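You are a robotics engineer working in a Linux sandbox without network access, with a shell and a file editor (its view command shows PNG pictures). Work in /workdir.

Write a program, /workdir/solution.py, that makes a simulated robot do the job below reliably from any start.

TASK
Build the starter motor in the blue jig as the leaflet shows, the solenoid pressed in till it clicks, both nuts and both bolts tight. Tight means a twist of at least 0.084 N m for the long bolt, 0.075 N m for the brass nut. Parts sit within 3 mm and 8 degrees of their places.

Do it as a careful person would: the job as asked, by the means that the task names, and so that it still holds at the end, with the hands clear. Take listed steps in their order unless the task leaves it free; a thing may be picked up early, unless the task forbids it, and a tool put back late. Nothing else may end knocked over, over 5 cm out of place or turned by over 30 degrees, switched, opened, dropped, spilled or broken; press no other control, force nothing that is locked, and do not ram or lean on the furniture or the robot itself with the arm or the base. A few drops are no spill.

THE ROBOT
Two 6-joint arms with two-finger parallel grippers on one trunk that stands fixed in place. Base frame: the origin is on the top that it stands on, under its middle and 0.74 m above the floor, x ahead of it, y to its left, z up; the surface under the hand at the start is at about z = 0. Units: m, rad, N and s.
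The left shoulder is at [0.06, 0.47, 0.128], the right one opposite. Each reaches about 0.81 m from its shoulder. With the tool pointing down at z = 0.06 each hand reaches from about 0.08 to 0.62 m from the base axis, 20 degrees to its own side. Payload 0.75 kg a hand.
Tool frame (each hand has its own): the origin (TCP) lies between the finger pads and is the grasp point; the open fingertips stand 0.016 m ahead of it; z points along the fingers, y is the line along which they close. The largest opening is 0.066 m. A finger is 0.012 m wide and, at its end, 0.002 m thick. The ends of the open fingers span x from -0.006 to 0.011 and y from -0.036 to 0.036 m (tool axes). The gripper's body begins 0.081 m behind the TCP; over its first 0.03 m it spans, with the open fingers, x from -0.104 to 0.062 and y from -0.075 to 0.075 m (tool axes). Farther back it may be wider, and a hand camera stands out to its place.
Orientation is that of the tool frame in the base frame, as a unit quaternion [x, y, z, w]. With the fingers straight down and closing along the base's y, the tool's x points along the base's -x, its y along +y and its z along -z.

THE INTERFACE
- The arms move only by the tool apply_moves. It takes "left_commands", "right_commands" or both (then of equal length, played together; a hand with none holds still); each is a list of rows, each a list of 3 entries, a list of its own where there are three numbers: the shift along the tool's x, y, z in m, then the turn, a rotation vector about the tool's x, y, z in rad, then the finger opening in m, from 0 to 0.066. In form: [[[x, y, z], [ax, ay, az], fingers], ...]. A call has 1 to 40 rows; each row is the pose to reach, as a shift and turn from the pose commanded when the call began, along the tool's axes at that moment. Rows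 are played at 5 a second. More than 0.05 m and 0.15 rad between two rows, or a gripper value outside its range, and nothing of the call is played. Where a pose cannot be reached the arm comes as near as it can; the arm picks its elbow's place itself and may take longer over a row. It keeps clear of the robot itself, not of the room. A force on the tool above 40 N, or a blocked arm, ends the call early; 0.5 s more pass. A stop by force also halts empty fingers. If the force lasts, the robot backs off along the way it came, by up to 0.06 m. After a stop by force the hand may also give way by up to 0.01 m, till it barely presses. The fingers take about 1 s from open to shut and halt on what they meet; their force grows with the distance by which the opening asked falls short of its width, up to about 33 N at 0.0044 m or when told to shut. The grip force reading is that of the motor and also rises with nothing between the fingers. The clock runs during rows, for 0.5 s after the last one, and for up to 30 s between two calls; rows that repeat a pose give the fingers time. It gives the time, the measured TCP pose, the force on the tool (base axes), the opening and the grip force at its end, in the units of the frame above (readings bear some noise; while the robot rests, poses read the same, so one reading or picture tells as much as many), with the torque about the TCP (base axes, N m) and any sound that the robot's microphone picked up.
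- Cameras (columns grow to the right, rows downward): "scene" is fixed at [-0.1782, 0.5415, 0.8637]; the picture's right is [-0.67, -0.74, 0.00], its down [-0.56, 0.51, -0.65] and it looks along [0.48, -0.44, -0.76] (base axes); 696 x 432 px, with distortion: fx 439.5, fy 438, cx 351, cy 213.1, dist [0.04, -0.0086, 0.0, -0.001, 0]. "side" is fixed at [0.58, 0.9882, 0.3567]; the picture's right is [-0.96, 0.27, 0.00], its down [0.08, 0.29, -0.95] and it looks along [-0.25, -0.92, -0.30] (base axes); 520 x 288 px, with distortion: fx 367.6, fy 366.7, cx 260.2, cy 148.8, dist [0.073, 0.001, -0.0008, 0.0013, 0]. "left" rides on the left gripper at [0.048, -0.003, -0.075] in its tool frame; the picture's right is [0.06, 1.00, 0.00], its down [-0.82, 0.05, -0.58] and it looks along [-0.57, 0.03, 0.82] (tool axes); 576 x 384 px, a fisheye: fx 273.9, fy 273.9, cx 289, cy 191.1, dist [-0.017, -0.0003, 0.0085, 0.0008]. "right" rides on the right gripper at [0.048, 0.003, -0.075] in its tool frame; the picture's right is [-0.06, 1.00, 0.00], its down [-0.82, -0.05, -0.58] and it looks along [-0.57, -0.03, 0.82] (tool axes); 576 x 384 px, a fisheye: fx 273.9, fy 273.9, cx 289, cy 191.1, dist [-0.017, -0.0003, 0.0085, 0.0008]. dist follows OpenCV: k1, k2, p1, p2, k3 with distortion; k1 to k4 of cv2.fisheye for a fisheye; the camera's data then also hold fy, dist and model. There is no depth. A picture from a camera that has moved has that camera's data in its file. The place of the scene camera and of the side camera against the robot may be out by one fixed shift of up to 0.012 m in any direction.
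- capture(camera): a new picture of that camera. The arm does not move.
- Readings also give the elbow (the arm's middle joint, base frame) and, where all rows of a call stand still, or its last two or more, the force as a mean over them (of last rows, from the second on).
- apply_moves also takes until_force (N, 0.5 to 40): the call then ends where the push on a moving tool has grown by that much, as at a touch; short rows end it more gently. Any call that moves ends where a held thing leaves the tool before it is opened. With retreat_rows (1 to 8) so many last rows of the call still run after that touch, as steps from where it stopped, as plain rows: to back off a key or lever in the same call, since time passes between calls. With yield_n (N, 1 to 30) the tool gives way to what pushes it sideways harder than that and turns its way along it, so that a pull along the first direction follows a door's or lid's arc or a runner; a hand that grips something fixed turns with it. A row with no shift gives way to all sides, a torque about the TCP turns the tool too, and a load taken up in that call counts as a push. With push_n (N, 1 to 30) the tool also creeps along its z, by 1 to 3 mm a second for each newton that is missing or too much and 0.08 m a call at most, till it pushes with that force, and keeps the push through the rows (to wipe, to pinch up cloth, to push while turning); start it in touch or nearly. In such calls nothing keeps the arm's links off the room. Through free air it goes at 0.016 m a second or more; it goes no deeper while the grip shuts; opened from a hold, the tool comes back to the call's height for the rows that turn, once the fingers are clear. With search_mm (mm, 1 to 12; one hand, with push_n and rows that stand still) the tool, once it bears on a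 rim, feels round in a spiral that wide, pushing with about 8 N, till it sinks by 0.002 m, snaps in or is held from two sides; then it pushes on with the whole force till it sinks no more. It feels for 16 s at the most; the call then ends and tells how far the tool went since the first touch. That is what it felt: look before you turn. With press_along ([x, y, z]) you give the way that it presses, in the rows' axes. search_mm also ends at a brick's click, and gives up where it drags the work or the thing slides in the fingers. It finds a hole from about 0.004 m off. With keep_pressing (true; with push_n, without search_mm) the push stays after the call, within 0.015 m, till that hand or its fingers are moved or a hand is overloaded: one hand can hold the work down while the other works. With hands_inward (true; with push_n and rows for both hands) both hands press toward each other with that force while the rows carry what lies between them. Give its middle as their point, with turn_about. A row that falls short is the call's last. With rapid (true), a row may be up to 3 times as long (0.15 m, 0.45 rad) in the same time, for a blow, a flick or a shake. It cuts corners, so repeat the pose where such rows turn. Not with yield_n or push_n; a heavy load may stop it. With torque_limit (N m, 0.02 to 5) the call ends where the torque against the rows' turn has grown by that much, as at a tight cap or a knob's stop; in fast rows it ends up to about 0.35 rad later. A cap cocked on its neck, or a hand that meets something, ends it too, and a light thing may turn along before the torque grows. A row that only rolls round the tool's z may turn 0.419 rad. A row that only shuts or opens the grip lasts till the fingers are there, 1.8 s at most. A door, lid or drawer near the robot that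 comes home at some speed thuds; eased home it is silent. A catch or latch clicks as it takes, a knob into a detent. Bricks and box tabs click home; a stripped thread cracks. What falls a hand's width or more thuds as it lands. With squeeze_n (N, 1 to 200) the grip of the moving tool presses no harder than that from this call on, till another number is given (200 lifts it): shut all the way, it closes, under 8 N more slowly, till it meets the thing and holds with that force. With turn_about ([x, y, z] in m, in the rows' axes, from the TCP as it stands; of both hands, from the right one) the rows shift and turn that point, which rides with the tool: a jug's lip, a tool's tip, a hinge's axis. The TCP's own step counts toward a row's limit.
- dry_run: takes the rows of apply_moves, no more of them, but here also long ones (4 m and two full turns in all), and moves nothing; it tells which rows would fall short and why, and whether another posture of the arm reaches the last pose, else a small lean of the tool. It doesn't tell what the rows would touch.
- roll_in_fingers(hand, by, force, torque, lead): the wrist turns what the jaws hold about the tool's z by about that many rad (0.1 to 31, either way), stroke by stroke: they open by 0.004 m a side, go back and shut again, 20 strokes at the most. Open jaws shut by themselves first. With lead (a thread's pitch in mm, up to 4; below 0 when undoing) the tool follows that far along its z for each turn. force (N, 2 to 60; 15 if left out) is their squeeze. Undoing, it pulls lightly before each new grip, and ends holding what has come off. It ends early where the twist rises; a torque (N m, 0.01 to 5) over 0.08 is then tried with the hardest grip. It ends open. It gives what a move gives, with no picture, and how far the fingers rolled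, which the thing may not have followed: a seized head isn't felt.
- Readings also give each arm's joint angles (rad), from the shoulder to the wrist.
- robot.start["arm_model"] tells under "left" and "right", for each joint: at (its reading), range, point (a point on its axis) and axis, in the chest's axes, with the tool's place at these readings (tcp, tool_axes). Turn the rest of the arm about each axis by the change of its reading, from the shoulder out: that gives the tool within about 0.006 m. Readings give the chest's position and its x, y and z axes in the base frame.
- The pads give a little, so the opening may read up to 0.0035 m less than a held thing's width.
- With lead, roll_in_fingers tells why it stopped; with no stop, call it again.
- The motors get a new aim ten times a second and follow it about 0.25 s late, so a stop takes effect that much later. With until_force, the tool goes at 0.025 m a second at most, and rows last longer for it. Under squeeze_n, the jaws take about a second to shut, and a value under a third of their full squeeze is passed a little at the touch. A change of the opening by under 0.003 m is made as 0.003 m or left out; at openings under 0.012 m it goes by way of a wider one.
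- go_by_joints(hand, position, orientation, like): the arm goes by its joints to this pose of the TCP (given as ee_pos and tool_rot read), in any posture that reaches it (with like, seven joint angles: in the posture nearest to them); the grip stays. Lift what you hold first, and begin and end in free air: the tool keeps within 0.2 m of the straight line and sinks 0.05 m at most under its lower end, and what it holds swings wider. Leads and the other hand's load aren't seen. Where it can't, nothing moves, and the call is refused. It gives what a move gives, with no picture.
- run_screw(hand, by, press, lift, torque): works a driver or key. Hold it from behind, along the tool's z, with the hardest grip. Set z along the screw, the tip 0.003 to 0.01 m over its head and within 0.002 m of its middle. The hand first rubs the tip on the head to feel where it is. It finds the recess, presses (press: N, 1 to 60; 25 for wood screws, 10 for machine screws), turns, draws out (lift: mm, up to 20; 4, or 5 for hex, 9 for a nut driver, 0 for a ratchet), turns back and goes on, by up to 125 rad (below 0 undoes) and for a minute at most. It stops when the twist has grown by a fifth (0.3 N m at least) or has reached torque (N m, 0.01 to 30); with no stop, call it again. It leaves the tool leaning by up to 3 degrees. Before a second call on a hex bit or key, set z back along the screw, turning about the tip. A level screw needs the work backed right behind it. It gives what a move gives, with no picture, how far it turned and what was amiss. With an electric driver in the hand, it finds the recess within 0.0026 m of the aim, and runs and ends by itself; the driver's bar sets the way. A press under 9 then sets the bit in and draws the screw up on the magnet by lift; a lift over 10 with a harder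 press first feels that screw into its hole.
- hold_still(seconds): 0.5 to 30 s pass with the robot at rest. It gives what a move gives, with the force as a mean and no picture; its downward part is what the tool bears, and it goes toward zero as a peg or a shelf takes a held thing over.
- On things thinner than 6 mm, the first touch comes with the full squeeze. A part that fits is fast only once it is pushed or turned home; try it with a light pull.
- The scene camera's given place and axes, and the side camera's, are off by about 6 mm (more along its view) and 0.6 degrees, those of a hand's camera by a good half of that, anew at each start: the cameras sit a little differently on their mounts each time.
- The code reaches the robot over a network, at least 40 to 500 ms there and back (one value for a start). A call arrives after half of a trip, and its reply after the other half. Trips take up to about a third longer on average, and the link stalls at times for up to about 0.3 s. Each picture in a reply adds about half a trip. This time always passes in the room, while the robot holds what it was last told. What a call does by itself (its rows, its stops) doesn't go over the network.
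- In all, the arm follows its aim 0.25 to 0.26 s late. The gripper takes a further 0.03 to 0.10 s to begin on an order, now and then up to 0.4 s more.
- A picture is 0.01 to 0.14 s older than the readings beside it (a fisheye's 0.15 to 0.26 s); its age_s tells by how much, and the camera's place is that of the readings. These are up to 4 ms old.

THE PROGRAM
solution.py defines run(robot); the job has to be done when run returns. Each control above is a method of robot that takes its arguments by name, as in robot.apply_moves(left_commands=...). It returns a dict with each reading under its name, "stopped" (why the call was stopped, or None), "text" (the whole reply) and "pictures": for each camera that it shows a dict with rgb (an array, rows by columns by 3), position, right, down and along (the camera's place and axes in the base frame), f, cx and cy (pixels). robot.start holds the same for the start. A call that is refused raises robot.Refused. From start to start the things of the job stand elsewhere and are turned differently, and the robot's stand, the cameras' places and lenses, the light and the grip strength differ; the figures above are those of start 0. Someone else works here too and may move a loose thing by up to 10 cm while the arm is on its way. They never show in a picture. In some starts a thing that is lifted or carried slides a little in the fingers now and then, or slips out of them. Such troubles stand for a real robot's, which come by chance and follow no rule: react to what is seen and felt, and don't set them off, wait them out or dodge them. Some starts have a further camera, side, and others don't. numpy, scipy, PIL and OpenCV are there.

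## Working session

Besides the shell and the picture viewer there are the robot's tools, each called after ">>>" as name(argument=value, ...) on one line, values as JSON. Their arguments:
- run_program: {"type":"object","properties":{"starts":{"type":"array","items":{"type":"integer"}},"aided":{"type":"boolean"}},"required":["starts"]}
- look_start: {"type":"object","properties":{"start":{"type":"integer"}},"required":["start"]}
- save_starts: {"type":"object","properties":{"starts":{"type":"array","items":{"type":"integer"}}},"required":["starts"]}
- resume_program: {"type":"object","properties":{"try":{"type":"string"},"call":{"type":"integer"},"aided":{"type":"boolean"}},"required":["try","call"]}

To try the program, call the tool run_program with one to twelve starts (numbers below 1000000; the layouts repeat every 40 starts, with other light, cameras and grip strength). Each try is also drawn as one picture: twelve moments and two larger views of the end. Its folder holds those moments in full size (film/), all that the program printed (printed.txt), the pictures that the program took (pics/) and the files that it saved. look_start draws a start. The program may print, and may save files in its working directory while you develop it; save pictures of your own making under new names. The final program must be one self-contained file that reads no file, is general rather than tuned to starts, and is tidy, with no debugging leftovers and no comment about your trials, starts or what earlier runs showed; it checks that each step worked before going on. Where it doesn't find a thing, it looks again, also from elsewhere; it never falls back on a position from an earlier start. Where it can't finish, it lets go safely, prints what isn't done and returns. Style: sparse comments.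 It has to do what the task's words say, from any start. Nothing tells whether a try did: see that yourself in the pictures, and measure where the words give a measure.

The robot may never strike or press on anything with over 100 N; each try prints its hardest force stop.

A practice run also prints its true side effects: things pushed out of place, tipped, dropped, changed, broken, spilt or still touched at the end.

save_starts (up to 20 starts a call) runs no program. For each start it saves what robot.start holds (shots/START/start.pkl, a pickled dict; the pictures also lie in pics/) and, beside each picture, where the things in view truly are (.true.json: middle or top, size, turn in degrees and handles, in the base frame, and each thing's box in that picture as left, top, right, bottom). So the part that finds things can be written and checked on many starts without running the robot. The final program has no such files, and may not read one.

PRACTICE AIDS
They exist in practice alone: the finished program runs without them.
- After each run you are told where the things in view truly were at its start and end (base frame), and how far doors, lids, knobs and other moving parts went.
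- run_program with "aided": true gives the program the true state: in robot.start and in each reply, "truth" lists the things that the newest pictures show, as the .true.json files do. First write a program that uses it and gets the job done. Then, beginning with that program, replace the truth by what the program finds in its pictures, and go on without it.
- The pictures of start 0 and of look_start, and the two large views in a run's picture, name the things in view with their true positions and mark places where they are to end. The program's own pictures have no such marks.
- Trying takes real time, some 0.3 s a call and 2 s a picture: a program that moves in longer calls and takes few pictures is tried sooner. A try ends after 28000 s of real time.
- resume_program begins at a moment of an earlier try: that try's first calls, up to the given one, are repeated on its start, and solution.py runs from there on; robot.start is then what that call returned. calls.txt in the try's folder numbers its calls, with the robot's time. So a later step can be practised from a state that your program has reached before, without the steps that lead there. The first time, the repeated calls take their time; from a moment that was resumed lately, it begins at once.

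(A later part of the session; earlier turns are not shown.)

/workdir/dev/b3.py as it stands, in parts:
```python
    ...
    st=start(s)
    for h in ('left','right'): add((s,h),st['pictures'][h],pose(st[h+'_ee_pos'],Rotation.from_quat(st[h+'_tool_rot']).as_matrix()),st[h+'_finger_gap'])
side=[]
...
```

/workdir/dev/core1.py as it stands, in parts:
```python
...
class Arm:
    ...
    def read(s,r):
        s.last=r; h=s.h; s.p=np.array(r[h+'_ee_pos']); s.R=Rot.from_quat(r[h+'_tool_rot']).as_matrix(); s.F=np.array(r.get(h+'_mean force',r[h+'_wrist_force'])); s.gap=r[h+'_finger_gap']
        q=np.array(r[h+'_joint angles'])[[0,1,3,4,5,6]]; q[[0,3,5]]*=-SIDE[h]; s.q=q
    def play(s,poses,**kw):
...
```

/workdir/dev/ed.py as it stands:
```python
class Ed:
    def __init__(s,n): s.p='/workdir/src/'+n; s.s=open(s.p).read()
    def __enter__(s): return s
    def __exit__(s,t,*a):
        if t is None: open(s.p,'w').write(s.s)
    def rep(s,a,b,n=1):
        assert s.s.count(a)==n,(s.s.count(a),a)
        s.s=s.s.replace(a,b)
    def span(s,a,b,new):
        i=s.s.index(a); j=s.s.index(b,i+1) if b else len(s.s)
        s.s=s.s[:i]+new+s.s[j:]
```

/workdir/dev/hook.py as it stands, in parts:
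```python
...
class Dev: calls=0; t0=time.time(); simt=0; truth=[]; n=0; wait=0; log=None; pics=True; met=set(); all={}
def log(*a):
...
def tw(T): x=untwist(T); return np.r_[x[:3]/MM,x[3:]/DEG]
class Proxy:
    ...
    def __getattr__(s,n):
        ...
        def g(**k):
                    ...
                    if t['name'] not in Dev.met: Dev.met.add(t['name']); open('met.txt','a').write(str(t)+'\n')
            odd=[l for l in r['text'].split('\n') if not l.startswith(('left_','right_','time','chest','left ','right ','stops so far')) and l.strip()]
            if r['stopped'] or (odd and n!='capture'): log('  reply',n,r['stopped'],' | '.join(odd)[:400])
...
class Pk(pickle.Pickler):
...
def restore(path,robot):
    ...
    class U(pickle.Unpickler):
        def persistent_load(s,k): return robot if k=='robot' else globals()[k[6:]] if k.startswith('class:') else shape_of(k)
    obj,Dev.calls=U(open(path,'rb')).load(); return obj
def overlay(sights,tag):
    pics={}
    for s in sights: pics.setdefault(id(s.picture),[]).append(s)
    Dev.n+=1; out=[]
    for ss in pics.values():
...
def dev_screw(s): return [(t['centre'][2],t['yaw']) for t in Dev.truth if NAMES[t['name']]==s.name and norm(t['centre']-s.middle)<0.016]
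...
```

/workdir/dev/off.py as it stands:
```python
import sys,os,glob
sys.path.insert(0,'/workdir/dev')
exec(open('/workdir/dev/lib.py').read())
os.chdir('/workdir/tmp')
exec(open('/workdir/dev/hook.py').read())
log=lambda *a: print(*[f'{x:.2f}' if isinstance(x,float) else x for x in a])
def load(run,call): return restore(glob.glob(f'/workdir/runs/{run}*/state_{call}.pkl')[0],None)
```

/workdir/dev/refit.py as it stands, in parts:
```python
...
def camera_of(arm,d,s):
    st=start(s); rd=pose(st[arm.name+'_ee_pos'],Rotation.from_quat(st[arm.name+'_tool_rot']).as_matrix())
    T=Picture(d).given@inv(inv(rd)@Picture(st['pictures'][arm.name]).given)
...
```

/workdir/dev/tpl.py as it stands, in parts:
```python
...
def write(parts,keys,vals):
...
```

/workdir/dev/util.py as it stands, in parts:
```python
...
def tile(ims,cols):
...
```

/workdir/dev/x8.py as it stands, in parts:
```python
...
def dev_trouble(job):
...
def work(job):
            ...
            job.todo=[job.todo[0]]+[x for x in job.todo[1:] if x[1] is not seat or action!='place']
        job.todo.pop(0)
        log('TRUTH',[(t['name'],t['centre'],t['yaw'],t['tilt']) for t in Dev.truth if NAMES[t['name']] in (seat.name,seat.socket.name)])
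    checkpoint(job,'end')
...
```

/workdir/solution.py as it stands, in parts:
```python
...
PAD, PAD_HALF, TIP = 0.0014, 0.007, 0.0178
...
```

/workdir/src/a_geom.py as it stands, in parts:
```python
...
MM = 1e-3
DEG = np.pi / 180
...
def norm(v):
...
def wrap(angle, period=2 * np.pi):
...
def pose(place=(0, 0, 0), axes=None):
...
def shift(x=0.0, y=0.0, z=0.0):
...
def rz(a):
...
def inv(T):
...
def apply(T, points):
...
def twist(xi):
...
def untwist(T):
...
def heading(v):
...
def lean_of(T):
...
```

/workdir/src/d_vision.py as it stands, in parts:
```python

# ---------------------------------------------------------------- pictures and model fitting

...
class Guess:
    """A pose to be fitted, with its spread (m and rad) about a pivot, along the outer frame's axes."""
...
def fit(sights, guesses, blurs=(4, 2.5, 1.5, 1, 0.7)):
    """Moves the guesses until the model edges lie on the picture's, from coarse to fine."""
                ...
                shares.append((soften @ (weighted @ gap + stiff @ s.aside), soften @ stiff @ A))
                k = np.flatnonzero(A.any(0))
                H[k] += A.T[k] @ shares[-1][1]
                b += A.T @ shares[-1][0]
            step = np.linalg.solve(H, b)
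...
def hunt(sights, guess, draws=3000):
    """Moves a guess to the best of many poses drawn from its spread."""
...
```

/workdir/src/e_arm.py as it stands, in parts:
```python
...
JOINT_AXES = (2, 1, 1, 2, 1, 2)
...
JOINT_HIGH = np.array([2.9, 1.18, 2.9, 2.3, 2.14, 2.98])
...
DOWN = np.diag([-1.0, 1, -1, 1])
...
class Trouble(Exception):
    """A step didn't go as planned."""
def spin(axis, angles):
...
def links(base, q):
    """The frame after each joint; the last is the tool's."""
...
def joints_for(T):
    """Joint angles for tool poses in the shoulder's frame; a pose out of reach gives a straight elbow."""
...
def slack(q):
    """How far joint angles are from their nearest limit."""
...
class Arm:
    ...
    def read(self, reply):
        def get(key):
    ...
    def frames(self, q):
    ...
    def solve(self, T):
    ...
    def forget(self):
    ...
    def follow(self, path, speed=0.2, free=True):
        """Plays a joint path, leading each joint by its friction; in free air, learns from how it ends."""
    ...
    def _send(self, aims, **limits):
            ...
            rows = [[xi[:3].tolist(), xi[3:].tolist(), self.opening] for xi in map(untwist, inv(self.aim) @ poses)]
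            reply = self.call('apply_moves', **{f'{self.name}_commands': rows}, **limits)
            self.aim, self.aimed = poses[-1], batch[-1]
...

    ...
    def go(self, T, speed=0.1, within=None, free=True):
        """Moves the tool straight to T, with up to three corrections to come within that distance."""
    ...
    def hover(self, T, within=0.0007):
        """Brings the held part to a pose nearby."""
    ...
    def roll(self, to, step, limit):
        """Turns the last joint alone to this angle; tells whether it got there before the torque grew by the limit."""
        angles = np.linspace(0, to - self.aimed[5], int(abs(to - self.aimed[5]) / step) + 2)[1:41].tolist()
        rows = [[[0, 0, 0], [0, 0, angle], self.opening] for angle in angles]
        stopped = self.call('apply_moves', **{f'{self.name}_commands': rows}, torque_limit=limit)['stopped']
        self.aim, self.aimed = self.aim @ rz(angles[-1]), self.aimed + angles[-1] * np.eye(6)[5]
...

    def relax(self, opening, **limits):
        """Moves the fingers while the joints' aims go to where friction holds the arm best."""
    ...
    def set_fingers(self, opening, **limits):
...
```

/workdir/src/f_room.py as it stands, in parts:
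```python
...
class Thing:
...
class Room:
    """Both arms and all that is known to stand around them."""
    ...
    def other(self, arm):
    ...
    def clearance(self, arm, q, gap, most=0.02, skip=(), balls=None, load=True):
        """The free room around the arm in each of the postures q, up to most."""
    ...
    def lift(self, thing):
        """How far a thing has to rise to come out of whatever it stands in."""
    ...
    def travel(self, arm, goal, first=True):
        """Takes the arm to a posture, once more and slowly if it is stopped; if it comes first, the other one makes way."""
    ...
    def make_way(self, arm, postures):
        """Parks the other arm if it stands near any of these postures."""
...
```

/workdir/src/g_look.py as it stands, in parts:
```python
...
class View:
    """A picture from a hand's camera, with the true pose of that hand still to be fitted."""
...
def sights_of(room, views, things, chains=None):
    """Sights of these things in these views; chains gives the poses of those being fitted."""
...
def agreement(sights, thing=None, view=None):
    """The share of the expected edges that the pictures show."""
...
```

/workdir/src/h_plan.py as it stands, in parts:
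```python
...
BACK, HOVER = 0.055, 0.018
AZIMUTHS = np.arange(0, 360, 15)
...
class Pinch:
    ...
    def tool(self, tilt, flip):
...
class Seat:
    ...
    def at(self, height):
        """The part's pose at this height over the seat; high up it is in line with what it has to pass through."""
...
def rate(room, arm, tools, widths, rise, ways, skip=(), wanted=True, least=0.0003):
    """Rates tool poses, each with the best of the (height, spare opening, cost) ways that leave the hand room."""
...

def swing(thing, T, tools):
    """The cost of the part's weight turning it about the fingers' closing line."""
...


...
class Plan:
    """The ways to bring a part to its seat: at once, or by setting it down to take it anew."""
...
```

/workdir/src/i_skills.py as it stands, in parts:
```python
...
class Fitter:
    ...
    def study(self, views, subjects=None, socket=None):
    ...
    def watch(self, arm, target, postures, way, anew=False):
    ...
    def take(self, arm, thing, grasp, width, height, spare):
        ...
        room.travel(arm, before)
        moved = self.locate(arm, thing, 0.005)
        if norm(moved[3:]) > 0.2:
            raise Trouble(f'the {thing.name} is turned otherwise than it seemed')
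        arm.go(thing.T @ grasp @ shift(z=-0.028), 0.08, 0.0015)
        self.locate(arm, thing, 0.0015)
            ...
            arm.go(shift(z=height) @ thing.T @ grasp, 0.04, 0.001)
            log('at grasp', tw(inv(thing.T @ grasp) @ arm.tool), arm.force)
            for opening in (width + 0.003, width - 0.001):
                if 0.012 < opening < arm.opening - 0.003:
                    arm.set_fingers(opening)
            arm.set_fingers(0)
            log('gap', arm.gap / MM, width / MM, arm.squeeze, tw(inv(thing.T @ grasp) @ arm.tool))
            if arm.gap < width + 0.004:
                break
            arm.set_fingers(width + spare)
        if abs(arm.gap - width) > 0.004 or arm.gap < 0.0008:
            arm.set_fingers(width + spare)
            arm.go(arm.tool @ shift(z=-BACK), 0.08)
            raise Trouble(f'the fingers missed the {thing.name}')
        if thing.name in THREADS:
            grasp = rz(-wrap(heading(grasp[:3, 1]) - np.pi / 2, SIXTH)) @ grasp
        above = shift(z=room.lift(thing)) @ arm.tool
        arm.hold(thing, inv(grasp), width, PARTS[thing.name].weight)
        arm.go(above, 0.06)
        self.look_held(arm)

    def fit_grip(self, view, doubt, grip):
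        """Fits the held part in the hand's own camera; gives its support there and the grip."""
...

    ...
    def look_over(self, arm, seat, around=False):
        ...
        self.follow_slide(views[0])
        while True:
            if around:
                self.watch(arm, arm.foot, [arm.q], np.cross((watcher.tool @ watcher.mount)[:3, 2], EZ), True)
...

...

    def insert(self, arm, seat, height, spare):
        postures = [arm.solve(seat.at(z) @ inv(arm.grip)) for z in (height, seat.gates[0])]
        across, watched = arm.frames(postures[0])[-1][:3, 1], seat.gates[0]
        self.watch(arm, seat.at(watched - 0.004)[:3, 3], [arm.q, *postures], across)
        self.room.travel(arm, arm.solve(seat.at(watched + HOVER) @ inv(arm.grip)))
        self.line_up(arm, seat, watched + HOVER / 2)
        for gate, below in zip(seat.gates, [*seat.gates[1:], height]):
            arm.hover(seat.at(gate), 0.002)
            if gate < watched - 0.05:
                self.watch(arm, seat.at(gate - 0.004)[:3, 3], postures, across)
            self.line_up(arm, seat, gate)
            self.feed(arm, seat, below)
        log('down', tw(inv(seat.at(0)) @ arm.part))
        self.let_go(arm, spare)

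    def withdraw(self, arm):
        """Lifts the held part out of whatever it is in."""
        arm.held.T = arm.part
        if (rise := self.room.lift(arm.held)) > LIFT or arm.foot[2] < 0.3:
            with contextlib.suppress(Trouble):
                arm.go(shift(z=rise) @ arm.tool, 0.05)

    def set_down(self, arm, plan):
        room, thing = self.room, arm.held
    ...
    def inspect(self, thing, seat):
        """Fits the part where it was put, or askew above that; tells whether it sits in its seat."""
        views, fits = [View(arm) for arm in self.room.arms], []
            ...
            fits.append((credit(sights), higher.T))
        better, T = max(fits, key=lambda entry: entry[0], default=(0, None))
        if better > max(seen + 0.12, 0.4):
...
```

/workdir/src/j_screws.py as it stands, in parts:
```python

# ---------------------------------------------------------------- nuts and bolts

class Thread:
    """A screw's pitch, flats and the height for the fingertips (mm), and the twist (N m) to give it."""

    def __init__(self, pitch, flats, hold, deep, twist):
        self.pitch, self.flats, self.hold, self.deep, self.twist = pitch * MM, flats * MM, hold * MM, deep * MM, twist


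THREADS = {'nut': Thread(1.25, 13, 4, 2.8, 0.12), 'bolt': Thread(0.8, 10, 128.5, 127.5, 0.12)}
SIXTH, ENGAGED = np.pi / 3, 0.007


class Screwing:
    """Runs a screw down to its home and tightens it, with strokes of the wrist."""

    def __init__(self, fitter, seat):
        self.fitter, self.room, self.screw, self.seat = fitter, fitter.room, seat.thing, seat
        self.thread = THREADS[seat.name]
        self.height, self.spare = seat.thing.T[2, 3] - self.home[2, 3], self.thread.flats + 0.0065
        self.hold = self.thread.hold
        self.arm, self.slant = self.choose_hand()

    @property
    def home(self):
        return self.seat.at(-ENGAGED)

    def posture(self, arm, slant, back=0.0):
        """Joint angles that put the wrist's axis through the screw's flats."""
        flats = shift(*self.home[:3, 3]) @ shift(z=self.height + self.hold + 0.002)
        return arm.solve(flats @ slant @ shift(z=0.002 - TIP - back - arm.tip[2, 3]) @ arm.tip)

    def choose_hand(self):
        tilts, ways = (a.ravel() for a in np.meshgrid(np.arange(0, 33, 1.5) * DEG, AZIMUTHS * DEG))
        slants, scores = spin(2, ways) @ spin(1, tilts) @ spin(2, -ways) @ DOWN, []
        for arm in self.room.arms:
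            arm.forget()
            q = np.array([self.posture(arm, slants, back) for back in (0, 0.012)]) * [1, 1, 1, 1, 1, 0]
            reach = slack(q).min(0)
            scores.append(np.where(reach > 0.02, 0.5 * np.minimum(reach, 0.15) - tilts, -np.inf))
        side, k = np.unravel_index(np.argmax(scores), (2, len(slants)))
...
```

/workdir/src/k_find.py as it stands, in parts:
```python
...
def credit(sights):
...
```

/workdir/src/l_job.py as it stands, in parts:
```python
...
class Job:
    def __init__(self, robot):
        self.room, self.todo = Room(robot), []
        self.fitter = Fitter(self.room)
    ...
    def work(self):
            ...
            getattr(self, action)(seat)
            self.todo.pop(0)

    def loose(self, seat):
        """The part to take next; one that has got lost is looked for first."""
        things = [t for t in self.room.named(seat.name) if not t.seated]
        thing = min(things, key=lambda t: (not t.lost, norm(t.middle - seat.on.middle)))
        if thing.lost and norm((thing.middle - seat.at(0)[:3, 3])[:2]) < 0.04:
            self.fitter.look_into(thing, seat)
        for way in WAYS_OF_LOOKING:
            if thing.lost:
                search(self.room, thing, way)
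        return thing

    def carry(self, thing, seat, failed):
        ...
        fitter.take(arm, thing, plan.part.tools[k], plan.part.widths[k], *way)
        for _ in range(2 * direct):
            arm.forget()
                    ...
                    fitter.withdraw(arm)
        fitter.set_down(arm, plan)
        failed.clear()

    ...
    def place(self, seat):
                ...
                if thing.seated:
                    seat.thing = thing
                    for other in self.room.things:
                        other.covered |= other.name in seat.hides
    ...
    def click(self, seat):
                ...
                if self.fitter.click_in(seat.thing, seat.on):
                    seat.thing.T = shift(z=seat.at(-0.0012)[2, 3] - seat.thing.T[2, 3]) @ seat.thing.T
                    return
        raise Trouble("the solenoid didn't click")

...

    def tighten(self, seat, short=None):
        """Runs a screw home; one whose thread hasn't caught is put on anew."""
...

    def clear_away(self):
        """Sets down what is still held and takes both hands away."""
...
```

```bash
cd /workdir; sed -i 's/tube(CUT, «l0», 0, 13)\], 1, 0.5)/tube(CUT, «l0», 0, 13)], 1, 0.5, rough=0.4)/; s/«9.88»/«9.7»/; s/tube(CUT, «4.12», 0, «u1»)\], 0.8, 0.4)/tube(CUT, «4.12», 0, «u1»)], 0.8, 0.4, rough=0.25)/' dev/models.tpl; python3 dev/tpl.py; diff src/c_models.py tmp/src_bak5/c_models.py; python3 - <<'E'
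exec(open('/workdir/dev/ed.py').read())
with Ed('d_vision.py') as e:
    e.rep('''                k = np.flatnonzero(A.any(0))
                H[k] += A.T[k] @ shares[-1][1]
''','''                H += A.T @ shares[-1][1]
''')
with Ed('i_skills.py') as e:
    e.span("        moved = self.locate(arm, thing, 0.005)","        arm.go(thing.T @ grasp @ shift(z=-0.028)",'''        turned = norm(self.locate(arm, thing, 0.005)[3:]) > 0.2
        if turned and not has_room(room, arm, thing.T @ grasp, width, [(0, spare, 0)]):
            raise Trouble(f'the {thing.name} is turned otherwise than it seemed')
''')
    e.span("            log('at grasp'","        above = shift(z=room.lift(thing))",'''            log('at grasp', tw(inv(thing.T @ grasp) @ arm.tool), arm.force)
            if norm((arm.tool - thing.T @ grasp)[:3, 3]) > 0.004 + height:
                break
            for opening in (width + 0.003, width - 0.001):
                if 0.012 < opening < arm.opening - 0.003:
                    arm.set_fingers(opening)
            arm.set_fingers(0)
            log('gap', arm.gap / MM, width / MM, arm.squeeze, tw(inv(thing.T @ grasp) @ arm.tool))
            if arm.gap < width + 0.004:
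                break
            arm.set_fingers(width + spare)
        if arm.opening or abs(arm.gap - width) > 0.004 or arm.gap < 0.0008:
            arm.set_fingers(width + spare)
            arm.go(arm.tool @ shift(z=-BACK), 0.08)
            raise Trouble(f'the fingers missed the {thing.name}')
        if thing.name in THREADS and arm.gap < THREADS[thing.name].flats + 0.0006:
            grasp = rz(-wrap(heading(grasp[:3, 1]) - np.pi / 2, np.pi / 3)) @ grasp
''')
    e.span("    def fit_grip(self","        while True:\n            if around:",'''    def fit_grip(self, arm, view, grip, place, angle):
        """Fits the held part in one view, within these spreads; gives its agreement there and the grip."""
        guess = Guess(grip, place, angle, apply(inv(grip), (PAD, 0, 0.01)))
        sights = sights_of(self.room, [view], [arm.held], {arm.held: [view.tool if view.arm is arm else arm.tool, guess]})
        for _ in range(1 + (np.max(place) > 0.003)):
            hunt(sights, guess)
        fit(sights, [guess], (2.5, 2, 1.5, 1, 0.7))
        return agreement(sights), guess.T

    def follow_slide(self, own, *others):
        """Takes up a new grip where the views plainly show that the part has slid; gives the best fit near the grip."""
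        arm, swing = own.arm, 0.015 + 0.012 * own.arm.load
        near, grip = self.fit_grip(arm, own, arm.grip, (0.0015, 0.0006, 0.0015), (0.01, swing, 0.03))
        far, slid = self.fit_grip(arm, own, arm.grip, (0.006, 0.0006, 0.006), (0.01, min(4 * swing, 0.25), 0.12))
        gain = far - near
        for view in others * (gain > 0.06):
            gain += self.fit_grip(arm, view, slid, 0.002, 0.015)[0] - self.fit_grip(arm, view, grip, 0.002, 0.015)[0]
        log('held', arm.held.name, tw(inv(arm.grip) @ grip), near, far, gain, tw(inv(arm.grip) @ slid) if far > near + 0.03 else '')
        if gain > (0.2 if arm.held.shape.rough else 0.12):
            arm.grip = grip = slid
        return grip

    def look_held(self, arm):
        arm.grip = self.follow_slide(View(arm))

    def look_over(self, arm, seat, around=False):
        """Fits the held part against the work, from two sides or, if asked or if those don't do, from three."""
        watcher, thing = self.room.other(arm), arm.held
        views = [View(arm), View(watcher)]
        self.follow_slide(*views)
''')
    e.span("    def insert(self","    def withdraw",'''    def insert(self, arm, seat, height, spare):
        postures = [arm.solve(seat.at(z) @ inv(arm.grip)) for z in (height, seat.gates[0])]
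        across, watched, planned = arm.frames(postures[0])[-1][:3, 1], seat.gates[0], arm.grip
        watcher, spot = self.room.other(arm), seat.at(watched - 0.004)[:3, 3]
        self.watch(arm, spot, [arm.q, *postures], across)
        post = watcher.q
        self.room.travel(arm, arm.solve(seat.at(watched + HOVER) @ inv(arm.grip)))
        if np.abs(watcher.q - post).max() > 0.1:
            self.watch(arm, spot, [arm.q, *postures], across)
        self.line_up(arm, seat, watched + HOVER / 2)
        for gate, below in zip(seat.gates, [*seat.gates[1:], height]):
            arm.hover(seat.at(gate), 0.002)
            if gate < watched - 0.05:
                self.watch(arm, seat.at(gate - 0.004)[:3, 3], postures, across)
            self.line_up(arm, seat, gate)
            slid = norm(untwist(arm.grip @ inv(planned)) * [1, 1, 1, 0.04, 0.04, 0.04]) > 0.005
            if slid and not has_room(self.room, arm, seat.at(0) @ inv(arm.grip), arm.width, [(height, spare, 0)]):
                raise Trouble(f'the {seat.name} has slid too far in the fingers')
            self.feed(arm, seat, below)
        log('down', tw(inv(seat.at(0)) @ arm.part))
        self.let_go(arm, spare)

''')
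    e.span('''        """Fits the part where it was put, or askew''',"        better, T = max(fits",'''        """Fits the part in its seat, and proud of it or askew; tells whether it sits in its seat."""
        views, fits = [View(arm) for arm in self.room.arms], []
        guess = Guess(seat.at(0), (0.001, 0.001, 0.0012), (0.015, 0.015, 0.04), thing.shape.middle)
        sights = self.study(views, {thing: [guess]})
        seen, thing.T = agreement(sights, thing), guess.T
        for height, lean in [(0.003, 0.05)] + [(0.006, 0.15), (0.015, 0.15), (0.03, 0.15)] * (seen < 0.45):
            higher = Thing(thing.name, seat.at(height))
            thing.lost, sights = True, settle(self.room, views, higher, 0.003, 0.2, lean)
            fits.append((credit(sights), higher.T))
''')
    e.rep("max(fits, key=lambda entry: entry[0], default=(0, None))","max(fits, key=lambda entry: entry[0])")
with Ed('h_plan.py') as e:
    e.rep('''def swing(thing''','''def has_room(room, arm, tool, width, ways):
    return np.isfinite(rate(room, arm, tool[None], np.array([width]), 0.01, ways, least=-0.001)[0][0])


def swing(thing''')
open('/workdir/src/j_screws.py','w').write('''

# ---------------------------------------------------------------- nuts and bolts

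class Thread:
    """A screw's pitch, the fingers' gap on its flats and on its flange, and the height for the fingertips, in mm."""

    def __init__(self, *sizes):
        self.pitch, self.flats, self.flange, self.hold = np.array(sizes) * MM


THREADS = {'nut': Thread(1.25, 12.3, 16.4, 4), 'bolt': Thread(0.8, 9.5, 12.9, 128.4)}
ENGAGED, LOOSE = 0.007, 0.0195
TWIST = 0.12


class Screwing:
    """Runs a screw down and tightens it with strokes of the wrist, telling its height by counting the turns."""

    def __init__(self, fitter, seat):
        self.fitter, self.room, self.screw, self.seat = fitter, fitter.room, seat.thing, seat
        self.thread, self.arm, self.slant = THREADS[seat.name], None, None
        self.left, self.higher, self.stalls, self.misses = ENGAGED, 0.0, 0, 0

    @property
    def height(self):
        return max(self.left, 0) + self.higher

    @property
    def place(self):
        return shift(*self.seat.at(-ENGAGED)[:3, 3]) @ shift(z=self.height)

    def posture(self, arm, slant, back=0.0):
        """Joint angles that put the wrist's axis through the screw's flats."""
        flats = self.place @ shift(z=self.thread.hold + 0.002)
        return arm.solve(flats @ slant @ shift(z=0.002 - TIP - back - arm.tip[2, 3]) @ arm.tip)

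    def window(self, arm, slant):
        """The best span for the wrist, one that keeps the fingers free and near level: its merit and both ends."""
        angles = np.linspace(-2.9, 2.9, 59)
        q = np.c_[np.tile(self.posture(arm, slant, 0.003)[:5], (len(angles), 1)), angles]
        free = np.min([self.room.clearance(arm, q, gap, 0.003, [self.screw], np.zeros((0, 4)))
                       for gap in (self.thread.flats, LOOSE)], 0)
        rocking = np.abs(arm.frames(q)[-1][:, 2, 1])
        merit = np.minimum(np.minimum(free / 0.003, (0.33 - rocking) / 0.12), 1)
        return max((merit[i:j + 1].min() + 0.25 * np.log(j - i) - 0.003 * abs(angles[i] - arm.q[5]), angles[i], angles[j])
                   for i in range(len(angles)) for j in range(i + 6, min(i + 47, len(angles))))

    def choose_hand(self):
        """Takes the hand and the slant that have the best window with the least lean and a bent elbow."""
        tilts, ways = (a.ravel() for a in np.meshgrid(np.arange(0, 33, 2) * DEG, AZIMUTHS * DEG, indexing='ij'))
        slants, options = spin(2, ways) @ spin(1, tilts) @ spin(2, -ways) @ DOWN, []
        for arm in self.room.arms:
            arm.forget()
            q = np.array([self.posture(arm, slants, back) for back in (0, 0.015)]) * [1, 1, 1, 1, 1, 0]
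            score = np.where(slack(q).min(0) > 0.02, -tilts - 2 * np.maximum(0.9 - q[0, :, 2], 0) ** 2, -np.inf)
            for _ in range(5):
                k = score.argmax()
                if np.isfinite(score[k]):
                    options.append((score[k] + 0.3 * self.window(arm, slants[k])[0], arm, slants[k]))
                score[slants[:, :3, 2] @ slants[k, :3, 2] > np.cos(4.5 * DEG)] = -np.inf
        if not options:
            raise Trouble(f'neither hand can turn the {self.screw.name}')
        _, self.arm, self.slant = max(options, key=lambda option: option[0])
        log('driver', self.arm.name, lean_of(self.slant @ DOWN) / DEG, self.posture(self.arm, self.slant)[2], np.array(self.window(self.arm, self.slant)) * [10, 57, 57])

    def look(self):
        """Finds where the hand stands to the motor."""
        guess = Guess(self.place @ rz(heading(self.screw.T[:3, 0])), (0.0003, 0.0003, 0.002), (0.003, 0.003, 0.3))
        sights = self.fitter.study([View(self.arm)], {self.screw: [guess]}, self.seat.socket)
        log('  look', self.left / MM, self.higher / MM, tw(inv(self.place) @ guess.T)[:3], agreement(sights, self.screw), dev_screw(self.screw))
        self.screw.T = self.place @ rz(heading(guess.T[:3, 0]))
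        if agreement(sights) < 0.25:
            self.arm.forget()
            raise Trouble("the motor isn't where it was")

    def centre(self):
        arm = self.arm
        for _ in range(3):
            q = np.r_[self.posture(arm, self.slant)[:5], arm.q[5]]
            miss = (arm.frames(q)[-1] - arm.tool)[:3, 3]
            log('  centre', miss / MM)
            if norm(miss * [1, 1, 0.7]) < 0.001:
                break
            arm.follow([q], 0.03)

    def feel(self):
        """The fingers' gap tells whether they hold the flats, or are too low or too high for that."""
        gap, thread = self.arm.gap, self.thread
        if gap < thread.flats - 0.0012:
            self.higher, self.misses = max(self.higher - 0.0012, -0.0015 - max(self.left, 0)), self.misses + 1
            raise Trouble(f'the fingers came off the {self.screw.name}')
        if gap > thread.flange + 0.002:
            raise Trouble(f'the fingers met something beside the {self.screw.name}')
        self.misses, self.higher = 0, self.higher + 0.0004 if gap > thread.flange - 0.0009 else 0.96 * self.higher

    def open_fingers(self):
        for _ in range(2):
            if self.arm.gap < LOOSE - 0.0015 or self.arm.opening < LOOSE:
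                self.arm.relax(LOOSE, squeeze_n=200)

    def twist_home(self, last):
        """Turns on slowly with the hardest grip; tells whether the twist stopped that twice running."""
        arm, stops = self.arm, 0
        arm.set_fingers(0, squeeze_n=200)
        while stops == 1 or not stops and arm.aimed[5] < last - 0.05:
            free = arm.roll(min(max(last, arm.q[5] + 0.3), JOINT_HIGH[5] + 0.1), 0.04, TWIST)
            log('  tighten', free, arm.q[5] / DEG, arm.gap / MM, arm.torque[2])
            self.feel()
            stops = 0 if free else stops + 1
        return stops == 2

    def stroke(self, short):
        """Takes the screw anew and turns it; tells whether it came tight."""
        arm, per_radian = self.arm, self.thread.pitch / (2 * np.pi)
        _, first, last = self.window(arm, self.slant)
        if not arm.roll(first, 0.4, 0.12):
            raise Trouble('the open fingers caught on something')
        self.centre()
        last = min(last, first + (self.left - short) / per_radian + 0.1) if short else last
        near = self.left - (last - first) * per_radian < 0.0008
        arm.relax(0, squeeze_n=18 if near else 10)
        log('  grip', arm.gap / MM, arm.force)
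        self.feel()
        start = arm.q[5]
        try:
            tight = not arm.roll(last, 0.12 if near else 0.4, 0.06) and self.twist_home(last)
        finally:
            self.left -= (arm.q[5] - start) * per_radian * (arm.gap > self.thread.flats - 0.0012)
        log('stroke', first / DEG, last / DEG, (arm.q[5] - start) / DEG, tight, arm.gap / MM, arm.force, self.left / MM, (arm.tool[2, 3] - TIP - self.place[2, 3] - self.thread.hold) / MM)
        self.feel()
        self.open_fingers()
        self.stalls = self.stalls + 1 if tight else 0
        return tight

    def run(self, short=0.0):
        """Tells whether the screw is home and tight, or as far short of that as asked."""
        self.choose_hand()
        arm, room = self.arm, self.room
        over = np.r_[self.posture(arm, self.slant, 0.015)[:5], self.window(arm, self.slant)[1]]
        room.make_way(arm, [over, np.r_[over[:5], over[5] + 2], np.r_[over[:5], over[5] + 4]])
        arm.set_fingers(LOOSE + 0.004)
        room.travel(arm, over)
        self.look()
        try:
            self.centre()
            arm.set_fingers(LOOSE)
            looked = np.inf
            while self.left > (short or -ENGAGED):
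                if self.left < looked - 0.002:
                    self.look()
                    looked = self.left
                if self.stroke(short):
                    if self.left > 0.002 and self.stalls < 3:
                        raise Trouble(f'the {self.screw.name} stalled early')
                    return True
            return bool(short)
        finally:
            self.open_fingers()
            arm.go(arm.tool @ shift(z=-0.025), 0.06)
            self.screw.T = self.place @ rz(heading(self.screw.T[:3, 0]))
''')
with Ed('l_job.py') as e:
    e.rep('''            self.todo.pop(0)
''','''            self.todo.pop(0)
            self.mend()

    def mend(self):
        """Presses the solenoid in again if it was heard to pop out."""
        if any(arm.popped for arm in self.room.arms):
            for arm in self.room.arms:
                arm.popped = False
            if self.clicked:
                with contextlib.suppress(Trouble):
                    self.click(self.clicked)
''')
    e.rep("self.room, self.todo = Room(robot), []","self.room, self.todo, self.clicked = Room(robot), [], None")
    e.rep("for _ in range(2 * direct):","for _ in range(3 * direct):")
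    e.rep('''        fitter.set_down(arm, plan)
        failed.clear()''','''        fitter.set_down(arm, Plan(self.room, thing, seat) if direct else plan)
        failed.clear()''')
    e.rep('''                    seat.thing = thing
''','''                    seat.thing, seat.screwing = thing, None
''')
    e.rep('''@ seat.thing.T
                    return''','''@ seat.thing.T
                    self.clicked = seat
                    return''')
    e.span("    def tighten(self","    def clear_away",'''    def tighten(self, seat, short=0.0):
        """Runs a screw home; one that is gone, or whose thread hasn't caught, is put on anew."""
        reason = "it didn't come tight"
        for _ in range(16):
            screwing = seat.screwing = seat.screwing or Screwing(self.fitter, seat)
            try:
                if screwing.run(short):
                    return
            except Trouble as trouble:
                reason = trouble
                log('TROUBLE', trouble)
                dev_trouble(self)
            if screwing.misses > 4 or screwing.left <= -ENGAGED:
                if screwing.misses <= 4 and screwing.higher < 0.003:
                    break
                seat.thing.seated, seat.thing.lost, seat.thing.T = False, True, seat.at(0)
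                self.place(seat)
        raise Trouble(f"a {seat.name} didn't run home: {reason}")

''')
s=open('/workdir/dev/hook.py').read()
s=s.replace("if not l.startswith(('left_','right_','time','chest','left ','right ','stops so far')) and l.strip()]","if ('short' in l or not l.startswith(('left_','right_','time','chest','left ','right '))) and l.strip() and 'stops so far' not in l and not l.startswith('stopped')]")
s=s.replace("obj,Dev.calls=U(open(path,'rb')).load(); return obj","""obj,Dev.calls=U(open(path,'rb')).load()
    for a in obj.room.arms: a.__dict__.setdefault('pressing',False); a.__dict__.setdefault('popped',False)
    obj.__dict__.setdefault('clicked',None); obj.room.posts[obj.room.posts[:,3]==0.19,3]=0.175
    for _,x in obj.todo: x.__dict__.setdefault('screwing',None)
    return obj""")
open('/workdir/dev/hook.py','w').write(s)
s=open('/workdir/dev/x8.py').read().replace("        job.todo.pop(0)\n","        job.todo.pop(0); job.mend()\n")
open('/workdir/dev/x8.py','w').write(s)
E
cat > dev/u2.py <<'E'
exec(open('/workdir/dev/off.py').read())
for run,calls in (('40',(857,1537)),('45',(794,945,1263,1341)),('50',(945,1082,1430,1498)),('54',(1055,1114))):
    for c in calls:
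        job=load('052_start'+run,c); seat=job.todo[0][1]; s=Screwing(job.fitter,seat); print(run,seat.name,(s.place[:2,3]*1e3).round(),end=' '); t=time.time()
        s.choose_hand(); s.left=0; print('      home',np.array(s.window(s.arm,s.slant))*[10,57,57],round(time.time()-t,1))
E
python3 dev/u2.py
```

```text
214
5c5
< STUDS = [(2, 15.9), (2, -15.9)]
---
> STUDS = [(2.1, 15.9), (2.1, -15.9)]
7c7
< EYE = (63.9 + 2, 15.9)
---
> EYE = (63.9 + 2.1, 15.9)
42c42
<         tube(STEEL, 35.1, 19.3, 56.2), plate(STEEL, [(0, 0, 36.8), (*SIDE_BORE, 29)], 56.2, 66.5),
---
>         tube(STEEL, 35.2, 19.3, 56.2), plate(STEEL, [(0, 0, 36.8), (*SIDE_BORE, 29)], 56.2, 66.5),
44,45c44,45
<         tube(STEEL, 23.6, 40.1, 56.2, at=SIDE_BORE), tube(STEEL, 1.8, 66.5, 70.8, at=(84.9, 0)),
<         Turned(CUT, [(0, 0), (16.7, 0), (16.7, 31.5), (22, 31.5), (26.8, 29.8), (26.8, 53.5), (30.5, 53.5),
---
>         tube(STEEL, 23.7, 40.1, 56.2, at=SIDE_BORE), tube(STEEL, 1.8, 66.5, 70.8, at=(84.9, 0)),
>         Turned(CUT, [(0, 0), (16.7, 0), (16.7, 31.5), (22, 31.5), (26.8, 29.8), (26.8, 53.6), (30.5, 53.6),
73,74c73,74
<     return Shape([tube(DARK, 9.7, 0, 12), Turned(COPPER, [(2.4, 0), (5, 0), (5, 12.4), (2.4, 12.4)]),
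<                   tube(CUT, 2.4, 0, 13)], 1, 0.5, rough=0.4)
---
>     return Shape([tube(DARK, 9.9, 0, 12), Turned(COPPER, [(2.4, 0), (5, 0), (5, 12.4), (2.4, 12.4)]),
>                   tube(CUT, 2.4, 0, 13)], 1, 0.5)
100,101c100,101
<         tube(STEEL, 14.4, 0, 6.3, 11.5),
<         Turned(GOLD, [(0, 6.3), (26.4 - 1, 6.3), (26.4, 6.3 + 1), (26.4, 62.6), (24.8, 64.8), (0, 64.8)]),
---
>         tube(STEEL, 14.4, 0, 6.4, 11.5),
>         Turned(GOLD, [(0, 6.4), (26.4 - 1, 6.4), (26.4, 6.4 + 1), (26.4, 62.6), (24.8, 64.8), (0, 64.8)]),
104,105c104,105
<         *[Turned(COPPER, [(0, 79.4), (3.9, 79.4), (3.9, 96), (2.7, 97.7), (0, 97.7)], at) for at in STUDS],
<         block(BRASS, 12.8, 12.8 + 1, -3, 3, 75.8, 84.7), tube(CUT, 2.3, 6.3, 11, at=(21.1, 0))], 1.5, 0.7,
---
>         *[Turned(COPPER, [(0, 79.4), (3.9, 79.4), (3.9, 96.1), (2.7, 97.7), (0, 97.7)], at) for at in STUDS],
>         block(BRASS, 12.8, 12.8 + 1, -3, 3, 75.8, 84.7), tube(CUT, 2.3, 6.4, 11, at=(21.1, 0))], 1.5, 0.7,
131c131
<     return Shape([Turned(BRASS, [(0, 0), (8.4, 0), (8.4, 0.2), (6, 2.5), (0, 2.6)]), hexagon(BRASS, 12.5, 1, 9.1), tube(CUT, 4.1, 0, 9.1)], 0.8, 0.4, rough=0.25)
---
>     return Shape([Turned(BRASS, [(0, 0), (8.4, 0), (8.4, 0.2), (6, 2.5), (0, 2.6)]), hexagon(BRASS, 12.5, 1, 9.1), tube(CUT, 4.1, 0, 9.1)], 0.8, 0.4)
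40 nut [335.   9.] driver left 10.00 0.79 [ 14.7 -96.9 165.3]
      home [  10.7 -165.3 -131.1] 1.2
40 nut [299.   8.] driver right 6.00 0.80 [   7.3 -102.6  -68.4]
      home [   6.  -102.6  -68.4] 1.1
45 nut [317. -88.] driver right 0.00 1.04 [ 15.3 -79.8  68.4]
      home [ 13.4 -91.2   0. ] 1.1
45 nut [285. -90.] driver right 0.00 1.17 [ 14.2 -17.1 165.3]
      home [ 14.1 -17.1 165.3] 1.1
45 bolt [257. -24.] driver right 4.00 0.78 [ 19.6 -96.9 165.3]
      home [ 19.6 -96.9 165.3] 0.9
45 bolt [342. -21.] driver right 16.00 0.82 [ 16.9 -51.3  39.9]
      home [14.8  0.  39.9] 0.9
50 nut [ 331. -104.] driver right 0.00 1.11 [  15.6 -165.3   34.2]
      home [  14.8 -165.3   22.8] 1.1
50 nut [ 300. -104.] driver right 0.00 1.23 [  13.2 -165.3   28.5]
      home [  13.3 -165.3   28.5] 1.1
50 bolt [274. -38.] driver right 2.00 0.76 [ 19.5 -96.9 165.3]
      home [ 19.5 -96.9 165.3] 0.9
50 bolt [358. -36.] driver right 14.00 0.81 [ 17.5 -62.7  57. ]
      home [ 17.  -74.1 165.3] 0.9
54 bolt [284. -31.] driver right 4.00 0.81 [ 19.5 -96.9 165.3]
      home [ 19.5 -96.9 165.3] 0.8
54 bolt [368. -28.] driver right 14.00 0.78 [ 17.5 -62.7  57. ]
      home [ 17.  -62.7  57. ] 0.8
```

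```bash
cd /workdir; cat > dev/u3.py <<'E'
exec(open('/workdir/dev/off.py').read())
np.set_printoptions(precision=0,suppress=True,linewidth=220)
for run,c in (('40',857),('40',1537),('45',945)):
    job=load('052_start'+run,c); seat=job.todo[0][1]; s=Screwing(job.fitter,seat); s.choose_hand(); s.left=0; room=job.room; arm=s.arm
    angles=np.linspace(-2.9,2.9,30); q=np.c_[np.tile(s.posture(arm,s.slant,0.003)[:5],(30,1)),angles]
    print('slant z',s.slant[:3,2]*100,'heading y',np.array([heading(T[:3,1]) for T in arm.frames(q)[-1]])[::3]/DEG)
    for t in room.things:
        f=np.min([room.clearance(arm,q,g,0.009,[x for x in room.things if x is not t],np.zeros((0,4))) for g in (0.0123,LOOSE)],0)
        if f.min()<0.005 and t is not s.screw: print(f'{t.name:9s}',(f*1e3).round().astype(int))
E
python3 dev/u3.py
```

```text
driver left 10.00 0.79 [ 15. -97. 165.]
slant z [  9. -15. -98.] heading y [-162.  164.  130.   95.   60.   26.   -8.  -42.  -77. -112.]
solenoid  [2 2 2 2 1 1 2 1 1 1 1 1 1 1 2 2 2 2 2 2 1 1 1 1 1 1 1 1 1 2]
brushes   [ 6  6  6  5  3  0 -1  0  0  0 -1 -1 -1  1  2  4  3  1  0 -1 -2 -1 -1  0  0 -1  1  4  6  6]
driver right 6.00 0.80 [   7. -103.  -68.]
slant z [  5.   9. -99.] heading y [ -38.  -72. -107. -141. -176.  150.  116.   81.   47.   12.]
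solenoid  [-3 -3 -3 -3 -2 -1  1  2  1  0 -1 -2 -2 -3 -3 -3 -2 -3 -3 -1 -1  1  2  1 -1 -1 -2 -3 -3 -2]
driver right 0.00 1.17 [ 14. -17. 165.]
slant z [   0.    0. -100.] heading y [ -48.  -83. -117. -151.  174.  140.  106.   71.   37.    2.]
solenoid  [2 2 2 2 2 2 2 2 1 1 2 2 1 2 2 2 2 2 2 2 2 2 2 2 2 2 2 2 2 2]
```

```bash
cd /workdir; python3 - <<'E'
exec(open('/workdir/dev/ed.py').read())
with Ed('j_screws.py') as e:
    e.rep("for gap in (self.thread.flats, LOOSE)], 0)","for gap in (self.thread.flange, LOOSE)], 0)")
    e.rep("0.3 * self.window(arm, slants[k])[0], arm","0.3 * self.window(arm, shift(z=-self.height) @ slants[k])[0], arm")
E
python3 dev/u2.py | head -8; cat dev/s0.py dev/t8.py dev/t10.py | head -60; free -m
```

```text
40 nut [335.   9.] driver right 10.00 0.77 [ 19.5 -96.9 165.3]
      home [  17.6 -165.3   51.3] 1.4
40 nut [299.   8.] driver left 6.00 0.81 [ 12.8 125.4 159.6]
      home [ 11.8 119.7 153.9] 1.4
45 nut [317. -88.] driver right 0.00 1.04 [  19.1 -165.3   57. ]
      home [  17.2 -108.3   -5.7] 1.4
45 nut [285. -90.] driver right 0.00 1.17 [ 19.5 -96.9 165.3]
      home [ 18.8 -28.5 165.3] 1.4
exec(open('/workdir/dev/off.py').read())
Dev.pics=False
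STARTS=[0,2,19,34,7,11,23,24,30,5,14,37]
def data(s):
    room,views,tr=restore(glob.glob(f'/workdir/runs/051_start{s}/state_*.pkl')[0],None)
    room.errors=np.zeros(42)
    for a in room.arms: a.base=a.fitted=a.shoulder; a.zero=np.zeros(6); a.tip=np.eye(4)
    room.learn(views[:8])
    for v in views[8:]: v.tool=Guess(v.arm.frames(v.q)[-1],0.003,0.012,(0,0,-0.03)); v.camera=[v.tool,v.arm.mount]
    return room,views,tr
exec(open('/workdir/dev/s0.py').read())
ALL=['rack','pad','stand','nose','pinion','ring','carrier','planet','planet','planet','bearing','armature','barrel','plunger','solenoid','brushes','cover','nut','nut','bolt','bolt']
L=[]
log=lambda *a:L.append(a)
import resource
for s in [int(a) for a in sys.argv[1:]]:
    room,views,tr=data(s); t0=time.time(); L.clear(); Dev.tried=[]
    missing=[Thing(n,np.eye(4)) for n in ALL]
    for t in missing: t.lost=True
    room.things+=missing
    recognise(room,views); room.learn(views); G=twist(room.errors[36:])
    err={}
    for t in missing:
        c=[(norm(apply(G,x['centre'])-t.middle),x['tilt']) for x in tr if NAMES[x['name']]==t.name]
        if c and not t.lost: err[t]=min(c)
    print(s,round(time.time()-t0),len(Dev.tried),'lost',[t.name for t in missing if t.lost],'wrong',[(t.name,round(e[0]/MM),e[1],round(lean_of(t.T)/DEG)) for t,e in err.items() if e[0]>0.007 or abs(e[1]-lean_of(t.T)/DEG)>6],'med',round(np.median([e[0] for e in err.values()])/MM,1),resource.getrusage(0).ru_maxrss//1000)
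    print('   ',*[f'{a[1][:3]} {a[3][0]:.0f}/{a[3][1]:.1f}' if a[0]=='found' else f'bolt {a[1]:.2f}' for a in L if a[0] in ('found','bolt')],flush=True)
    pickle.dump(([(t.name,t.T) for t in room.things if not t.lost],[w.tool.T for w in views],Dev.tried),open(f'/workdir/tmp/res{s}.pkl','wb'))
exec(open('/workdir/dev/s0.py').read())
log=lambda *a:0
ims=[]
for s,n in [(int(a.split(':')[0]),a.split(':')[1]) for a in sys.argv[1:]]:
    room,views,tr=data(s); th,tools,tried=pickle.load(open(f'/workdir/tmp/res{s}.pkl','rb'))
    room.things=[Thing(a,T) for a,T in th]
    for v,T in zip(views,tools): v.tool.T=T
    G=twist(room.errors[36:]); cs=np.array([apply(G,x['centre']) for x in tr if NAMES[x['name']]==n])
    ts=room.named(n); D=np.array([np.linalg.norm(cs-t.middle,axis=1) for t in ts])
    t=ts[D.min(1).argmax()]; c=cs[D.min(0).argmax()]
    for g in sights_of(room,best_views(views,t,3),[t]): ims.append(label(draw(g,230,half=0.06),f'{s} {(t.middle*1000).astype(int)}'))
    print(s,n,'false',[(int(lean_of(T)/DEG),round(e,2),round(float(m),2)) for a,T,e,m,_ in tried if a==n and norm(apply(T,t.shape.middle)-t.middle)<0.01])
    print(s,n,'at true',[(a,int(lean_of(T)/DEG),round(e,2),round(float(m),2)) for a,T,e,m,_ in tried if norm(apply(T,shape_of(a).middle)-c)<0.02])
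    t.T=pose(c-t.shape.middle)
    for g in sights_of(room,best_views(views,t,3),[t]): ims.append(crop(g.picture,g.relative(),g.shape,230,half=0.06))
    ims+=[ims[0]*0]*(-len(ims)%6)
save('a',tile(ims,6))
               total        used        free      shared  buff/cache   available
Mem:            3984         380        3528          13         323        3604
Swap:              0           0           0
```

```bash
cd /workdir; cat > dev/mock.py <<'E'
exec(open('/workdir/dev/off.py').read())
Dev.pics=False
st=pickle.load(open(sorted(glob.glob('/workdir/shots/*/start.pkl'))[0],'rb'))
class Mock:
    class Refused(Exception): pass
    def __init__(s,job):
        s.job=job; s.aim={a.name:a.aim.copy() for a in job.room.arms}; s.gap={a.name:a.gap for a in job.room.arms}; s.width=0.02; s.turned=0; s.total=99; s.n=0
    def reply(s,stopped=None):
        r={'stopped':stopped,'text':stopped or 'snap'}; s.n+=1
        for a in s.job.room.arms:
            q=joints_for(inv(a.shoulder)@s.aim[a.name])-a.sag; T=links(a.shoulder,q)[-1]; n=a.name
            r.update({n+'_ee_pos':T[:3,3],n+'_tool_rot':Rotation.from_matrix(T[:3,:3]).as_quat(),n+'_joint angles':np.insert(q*np.where(np.array(JOINT_AXES)==2,-a.side,1),2,0),n+'_finger_gap':s.gap[n],n+'_wrist_force':[0,0,0],n+'_torque':[0,0,0],n+'_grip_force':1})
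        return r
    def apply_moves(s,**k):
        for n in ('left','right'):
            rows=k.get(n+'_commands')
            if rows:
                assert 1<=len(rows)<=40
                X=np.array([[0]*6]+[r[0]+r[1] for r in rows]); d=np.diff(X,axis=0)
                assert np.linalg.norm(d[:,:3],axis=1).max()<0.05
                if 'torque_limit' in k:
                    assert np.abs(d[:,5]).max()<0.419
                    if rows[-1][2]==0:
                        if s.turned+X[-1,5]>s.total: s.aim[n]=s.aim[n]@rz(s.total-s.turned); s.turned=s.total; return s.reply('the torque grew')
                        s.turned+=X[-1,5]
                s.aim[n]=s.aim[n]@twist(X[-1]); s.gap[n]=max(rows[-1][2],s.width if s.gap[n]>=s.width else 0)
        return s.reply()
    def go_by_joints(s,hand,position,orientation,like): s.aim[hand]=pose(position,Rotation.from_quat(orientation).as_matrix()); return s.reply()
    def capture(s,camera): return {'pictures':st['pictures']}
def mock(run,call):
    job=load(run,call); m=Mock(job); job.room.robot=m
    for a in job.room.arms: a.robot=m
    return job,m
_f=fit
def fit(sights,guesses,*a):
    was=[g.T for g in guesses]; _f(sights,guesses,*a)
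    for g,T in zip(guesses,was): g.T=g.prior; g.spread=g.spread*0.01
_h=hunt
def hunt(s,g,*a): _h(s,g,200); g.T=g.prior
agreement=lambda *a:0.6
def dev_trouble(job): import traceback; traceback.print_exc(limit=-2)
E
cat > dev/u4.py <<'E'
exec(open('/workdir/dev/mock.py').read())
L=[]; log=lambda *a:L.append(a)
job,m=mock('052_start45',755)
for _ in range(10):
    action,seat=job.todo[0]
    if action=='place':
        _t=Fitter.take
        def take(self,arm,thing,grasp,width,*a): m.width=width; _t(self,arm,thing,grasp,width,*a)
        Fitter.take=take
    else:
        m.width=THREADS[seat.name].flats; m.turned=getattr(seat,'tt',0); m.total=0.0075/THREADS[seat.name].pitch*6.28
    n=m.n; L.clear(); t=time.time(); getattr(job,action)(seat); job.todo.pop(0); job.mend(); seat.tt=m.turned*(action!='place')
    if action=='place': Fitter.take=_t
    print(action,seat.name,m.n-n,'calls',sum(a[0]=='stroke' for a in L),'strokes',round(time.time()-t,1),seat.screwing and round(seat.screwing.left*1e3,2),[a[1] for a in L if 'TROUBLE' in a[0]])
job.clear_away()
E
(timeout 500 python3 dev/t8.py 0 19 7 24 > tmp/t8.txt 2>&1 &) ; timeout 500 python3 dev/u4.py 2>&1 | tail -30; sleep 45; cut -c1-330 tmp/t8.txt
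```

```text
  File "/workdir/dev/u4.py", line 8, in take
    def take(self,arm,thing,grasp,width,*a): m.width=width; _t(self,arm,thing,grasp,width,*a)
                                                            ~~^^^^^^^^^^^^^^^^^^^^^^^^^^^^^^^
  File "/workdir/src/i_skills.py", line 91, in take
    raise Trouble(f'the fingers missed the {thing.name}')
Trouble: the fingers missed the nut
Traceback (most recent call last):
  File "/workdir/dev/u4.py", line 8, in take
    def take(self,arm,thing,grasp,width,*a): m.width=width; _t(self,arm,thing,grasp,width,*a)
                                                            ~~^^^^^^^^^^^^^^^^^^^^^^^^^^^^^^^
  File "/workdir/src/i_skills.py", line 91, in take
    raise Trouble(f'the fingers missed the {thing.name}')
Trouble: the fingers missed the nut
Traceback (most recent call last):
  File "/workdir/dev/u4.py", line 8, in take
    def take(self,arm,thing,grasp,width,*a): m.width=width; _t(self,arm,thing,grasp,width,*a)
                                                            ~~^^^^^^^^^^^^^^^^^^^^^^^^^^^^^^^
  File "/workdir/src/i_skills.py", line 91, in take
    raise Trouble(f'the fingers missed the {thing.name}')
Trouble: the fingers missed the nut
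place nut 95 calls 0 strokes 15.4 None [Trouble('the fingers missed the nut'), Trouble('the fingers missed the nut'), Trouble('the fingers missed the nut'), Trouble('the fingers missed the nut'), Trouble('the fingers missed the nut')]
tighten nut 93 calls 13 strokes 3.7 -0.5 []
place nut 33 calls 0 strokes 2.7 None []
tighten nut 74 calls 9 strokes 3.0 -0.5 []
place cover 42 calls 0 strokes 4.2 None []
place bolt 52 calls 0 strokes 3.5 None []
place bolt 51 calls 0 strokes 3.9 None []
snug bolt 70 calls 9 strokes 2.5 1.79 []
tighten bolt 220 calls 30 strokes 4.6 -0.5 []
tighten bolt 40 calls 4 strokes 1.7 -0.5 []
Traceback (most recent call last):
  File "/workdir/dev/t8.py", line 7, in <module>
    room,views,tr=data(s); t0=time.time(); L.clear(); Dev.tried=[]
                  ~~~~^^^
  File "<string>", line 5, in data
  File "<string>", line 42, in restore
AttributeError: 'tuple' object has no attribute 'room'
```

```bash
cd /workdir; python3 dev/t10.py 0:planet 0:nut 2>&1 | cut -c1-400; ls -t tmp/*.png | head -1
```

```text
0 planet false [(88, 0.61, 1.54), (0, 0.17, 1.09), (90, 0.55, 1.32), (0, 0.16, 1.14)]
0 planet at true [('planet', 0, 0.64, 0.83)]
0 nut false [(1, 0.6, 1.31), (98, 0.43, 1.1)]
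0 nut at true [('nut', 0, 0.58, 1.26), ('nut', 97, 0.45, 0.8)]
tmp/a.png
```

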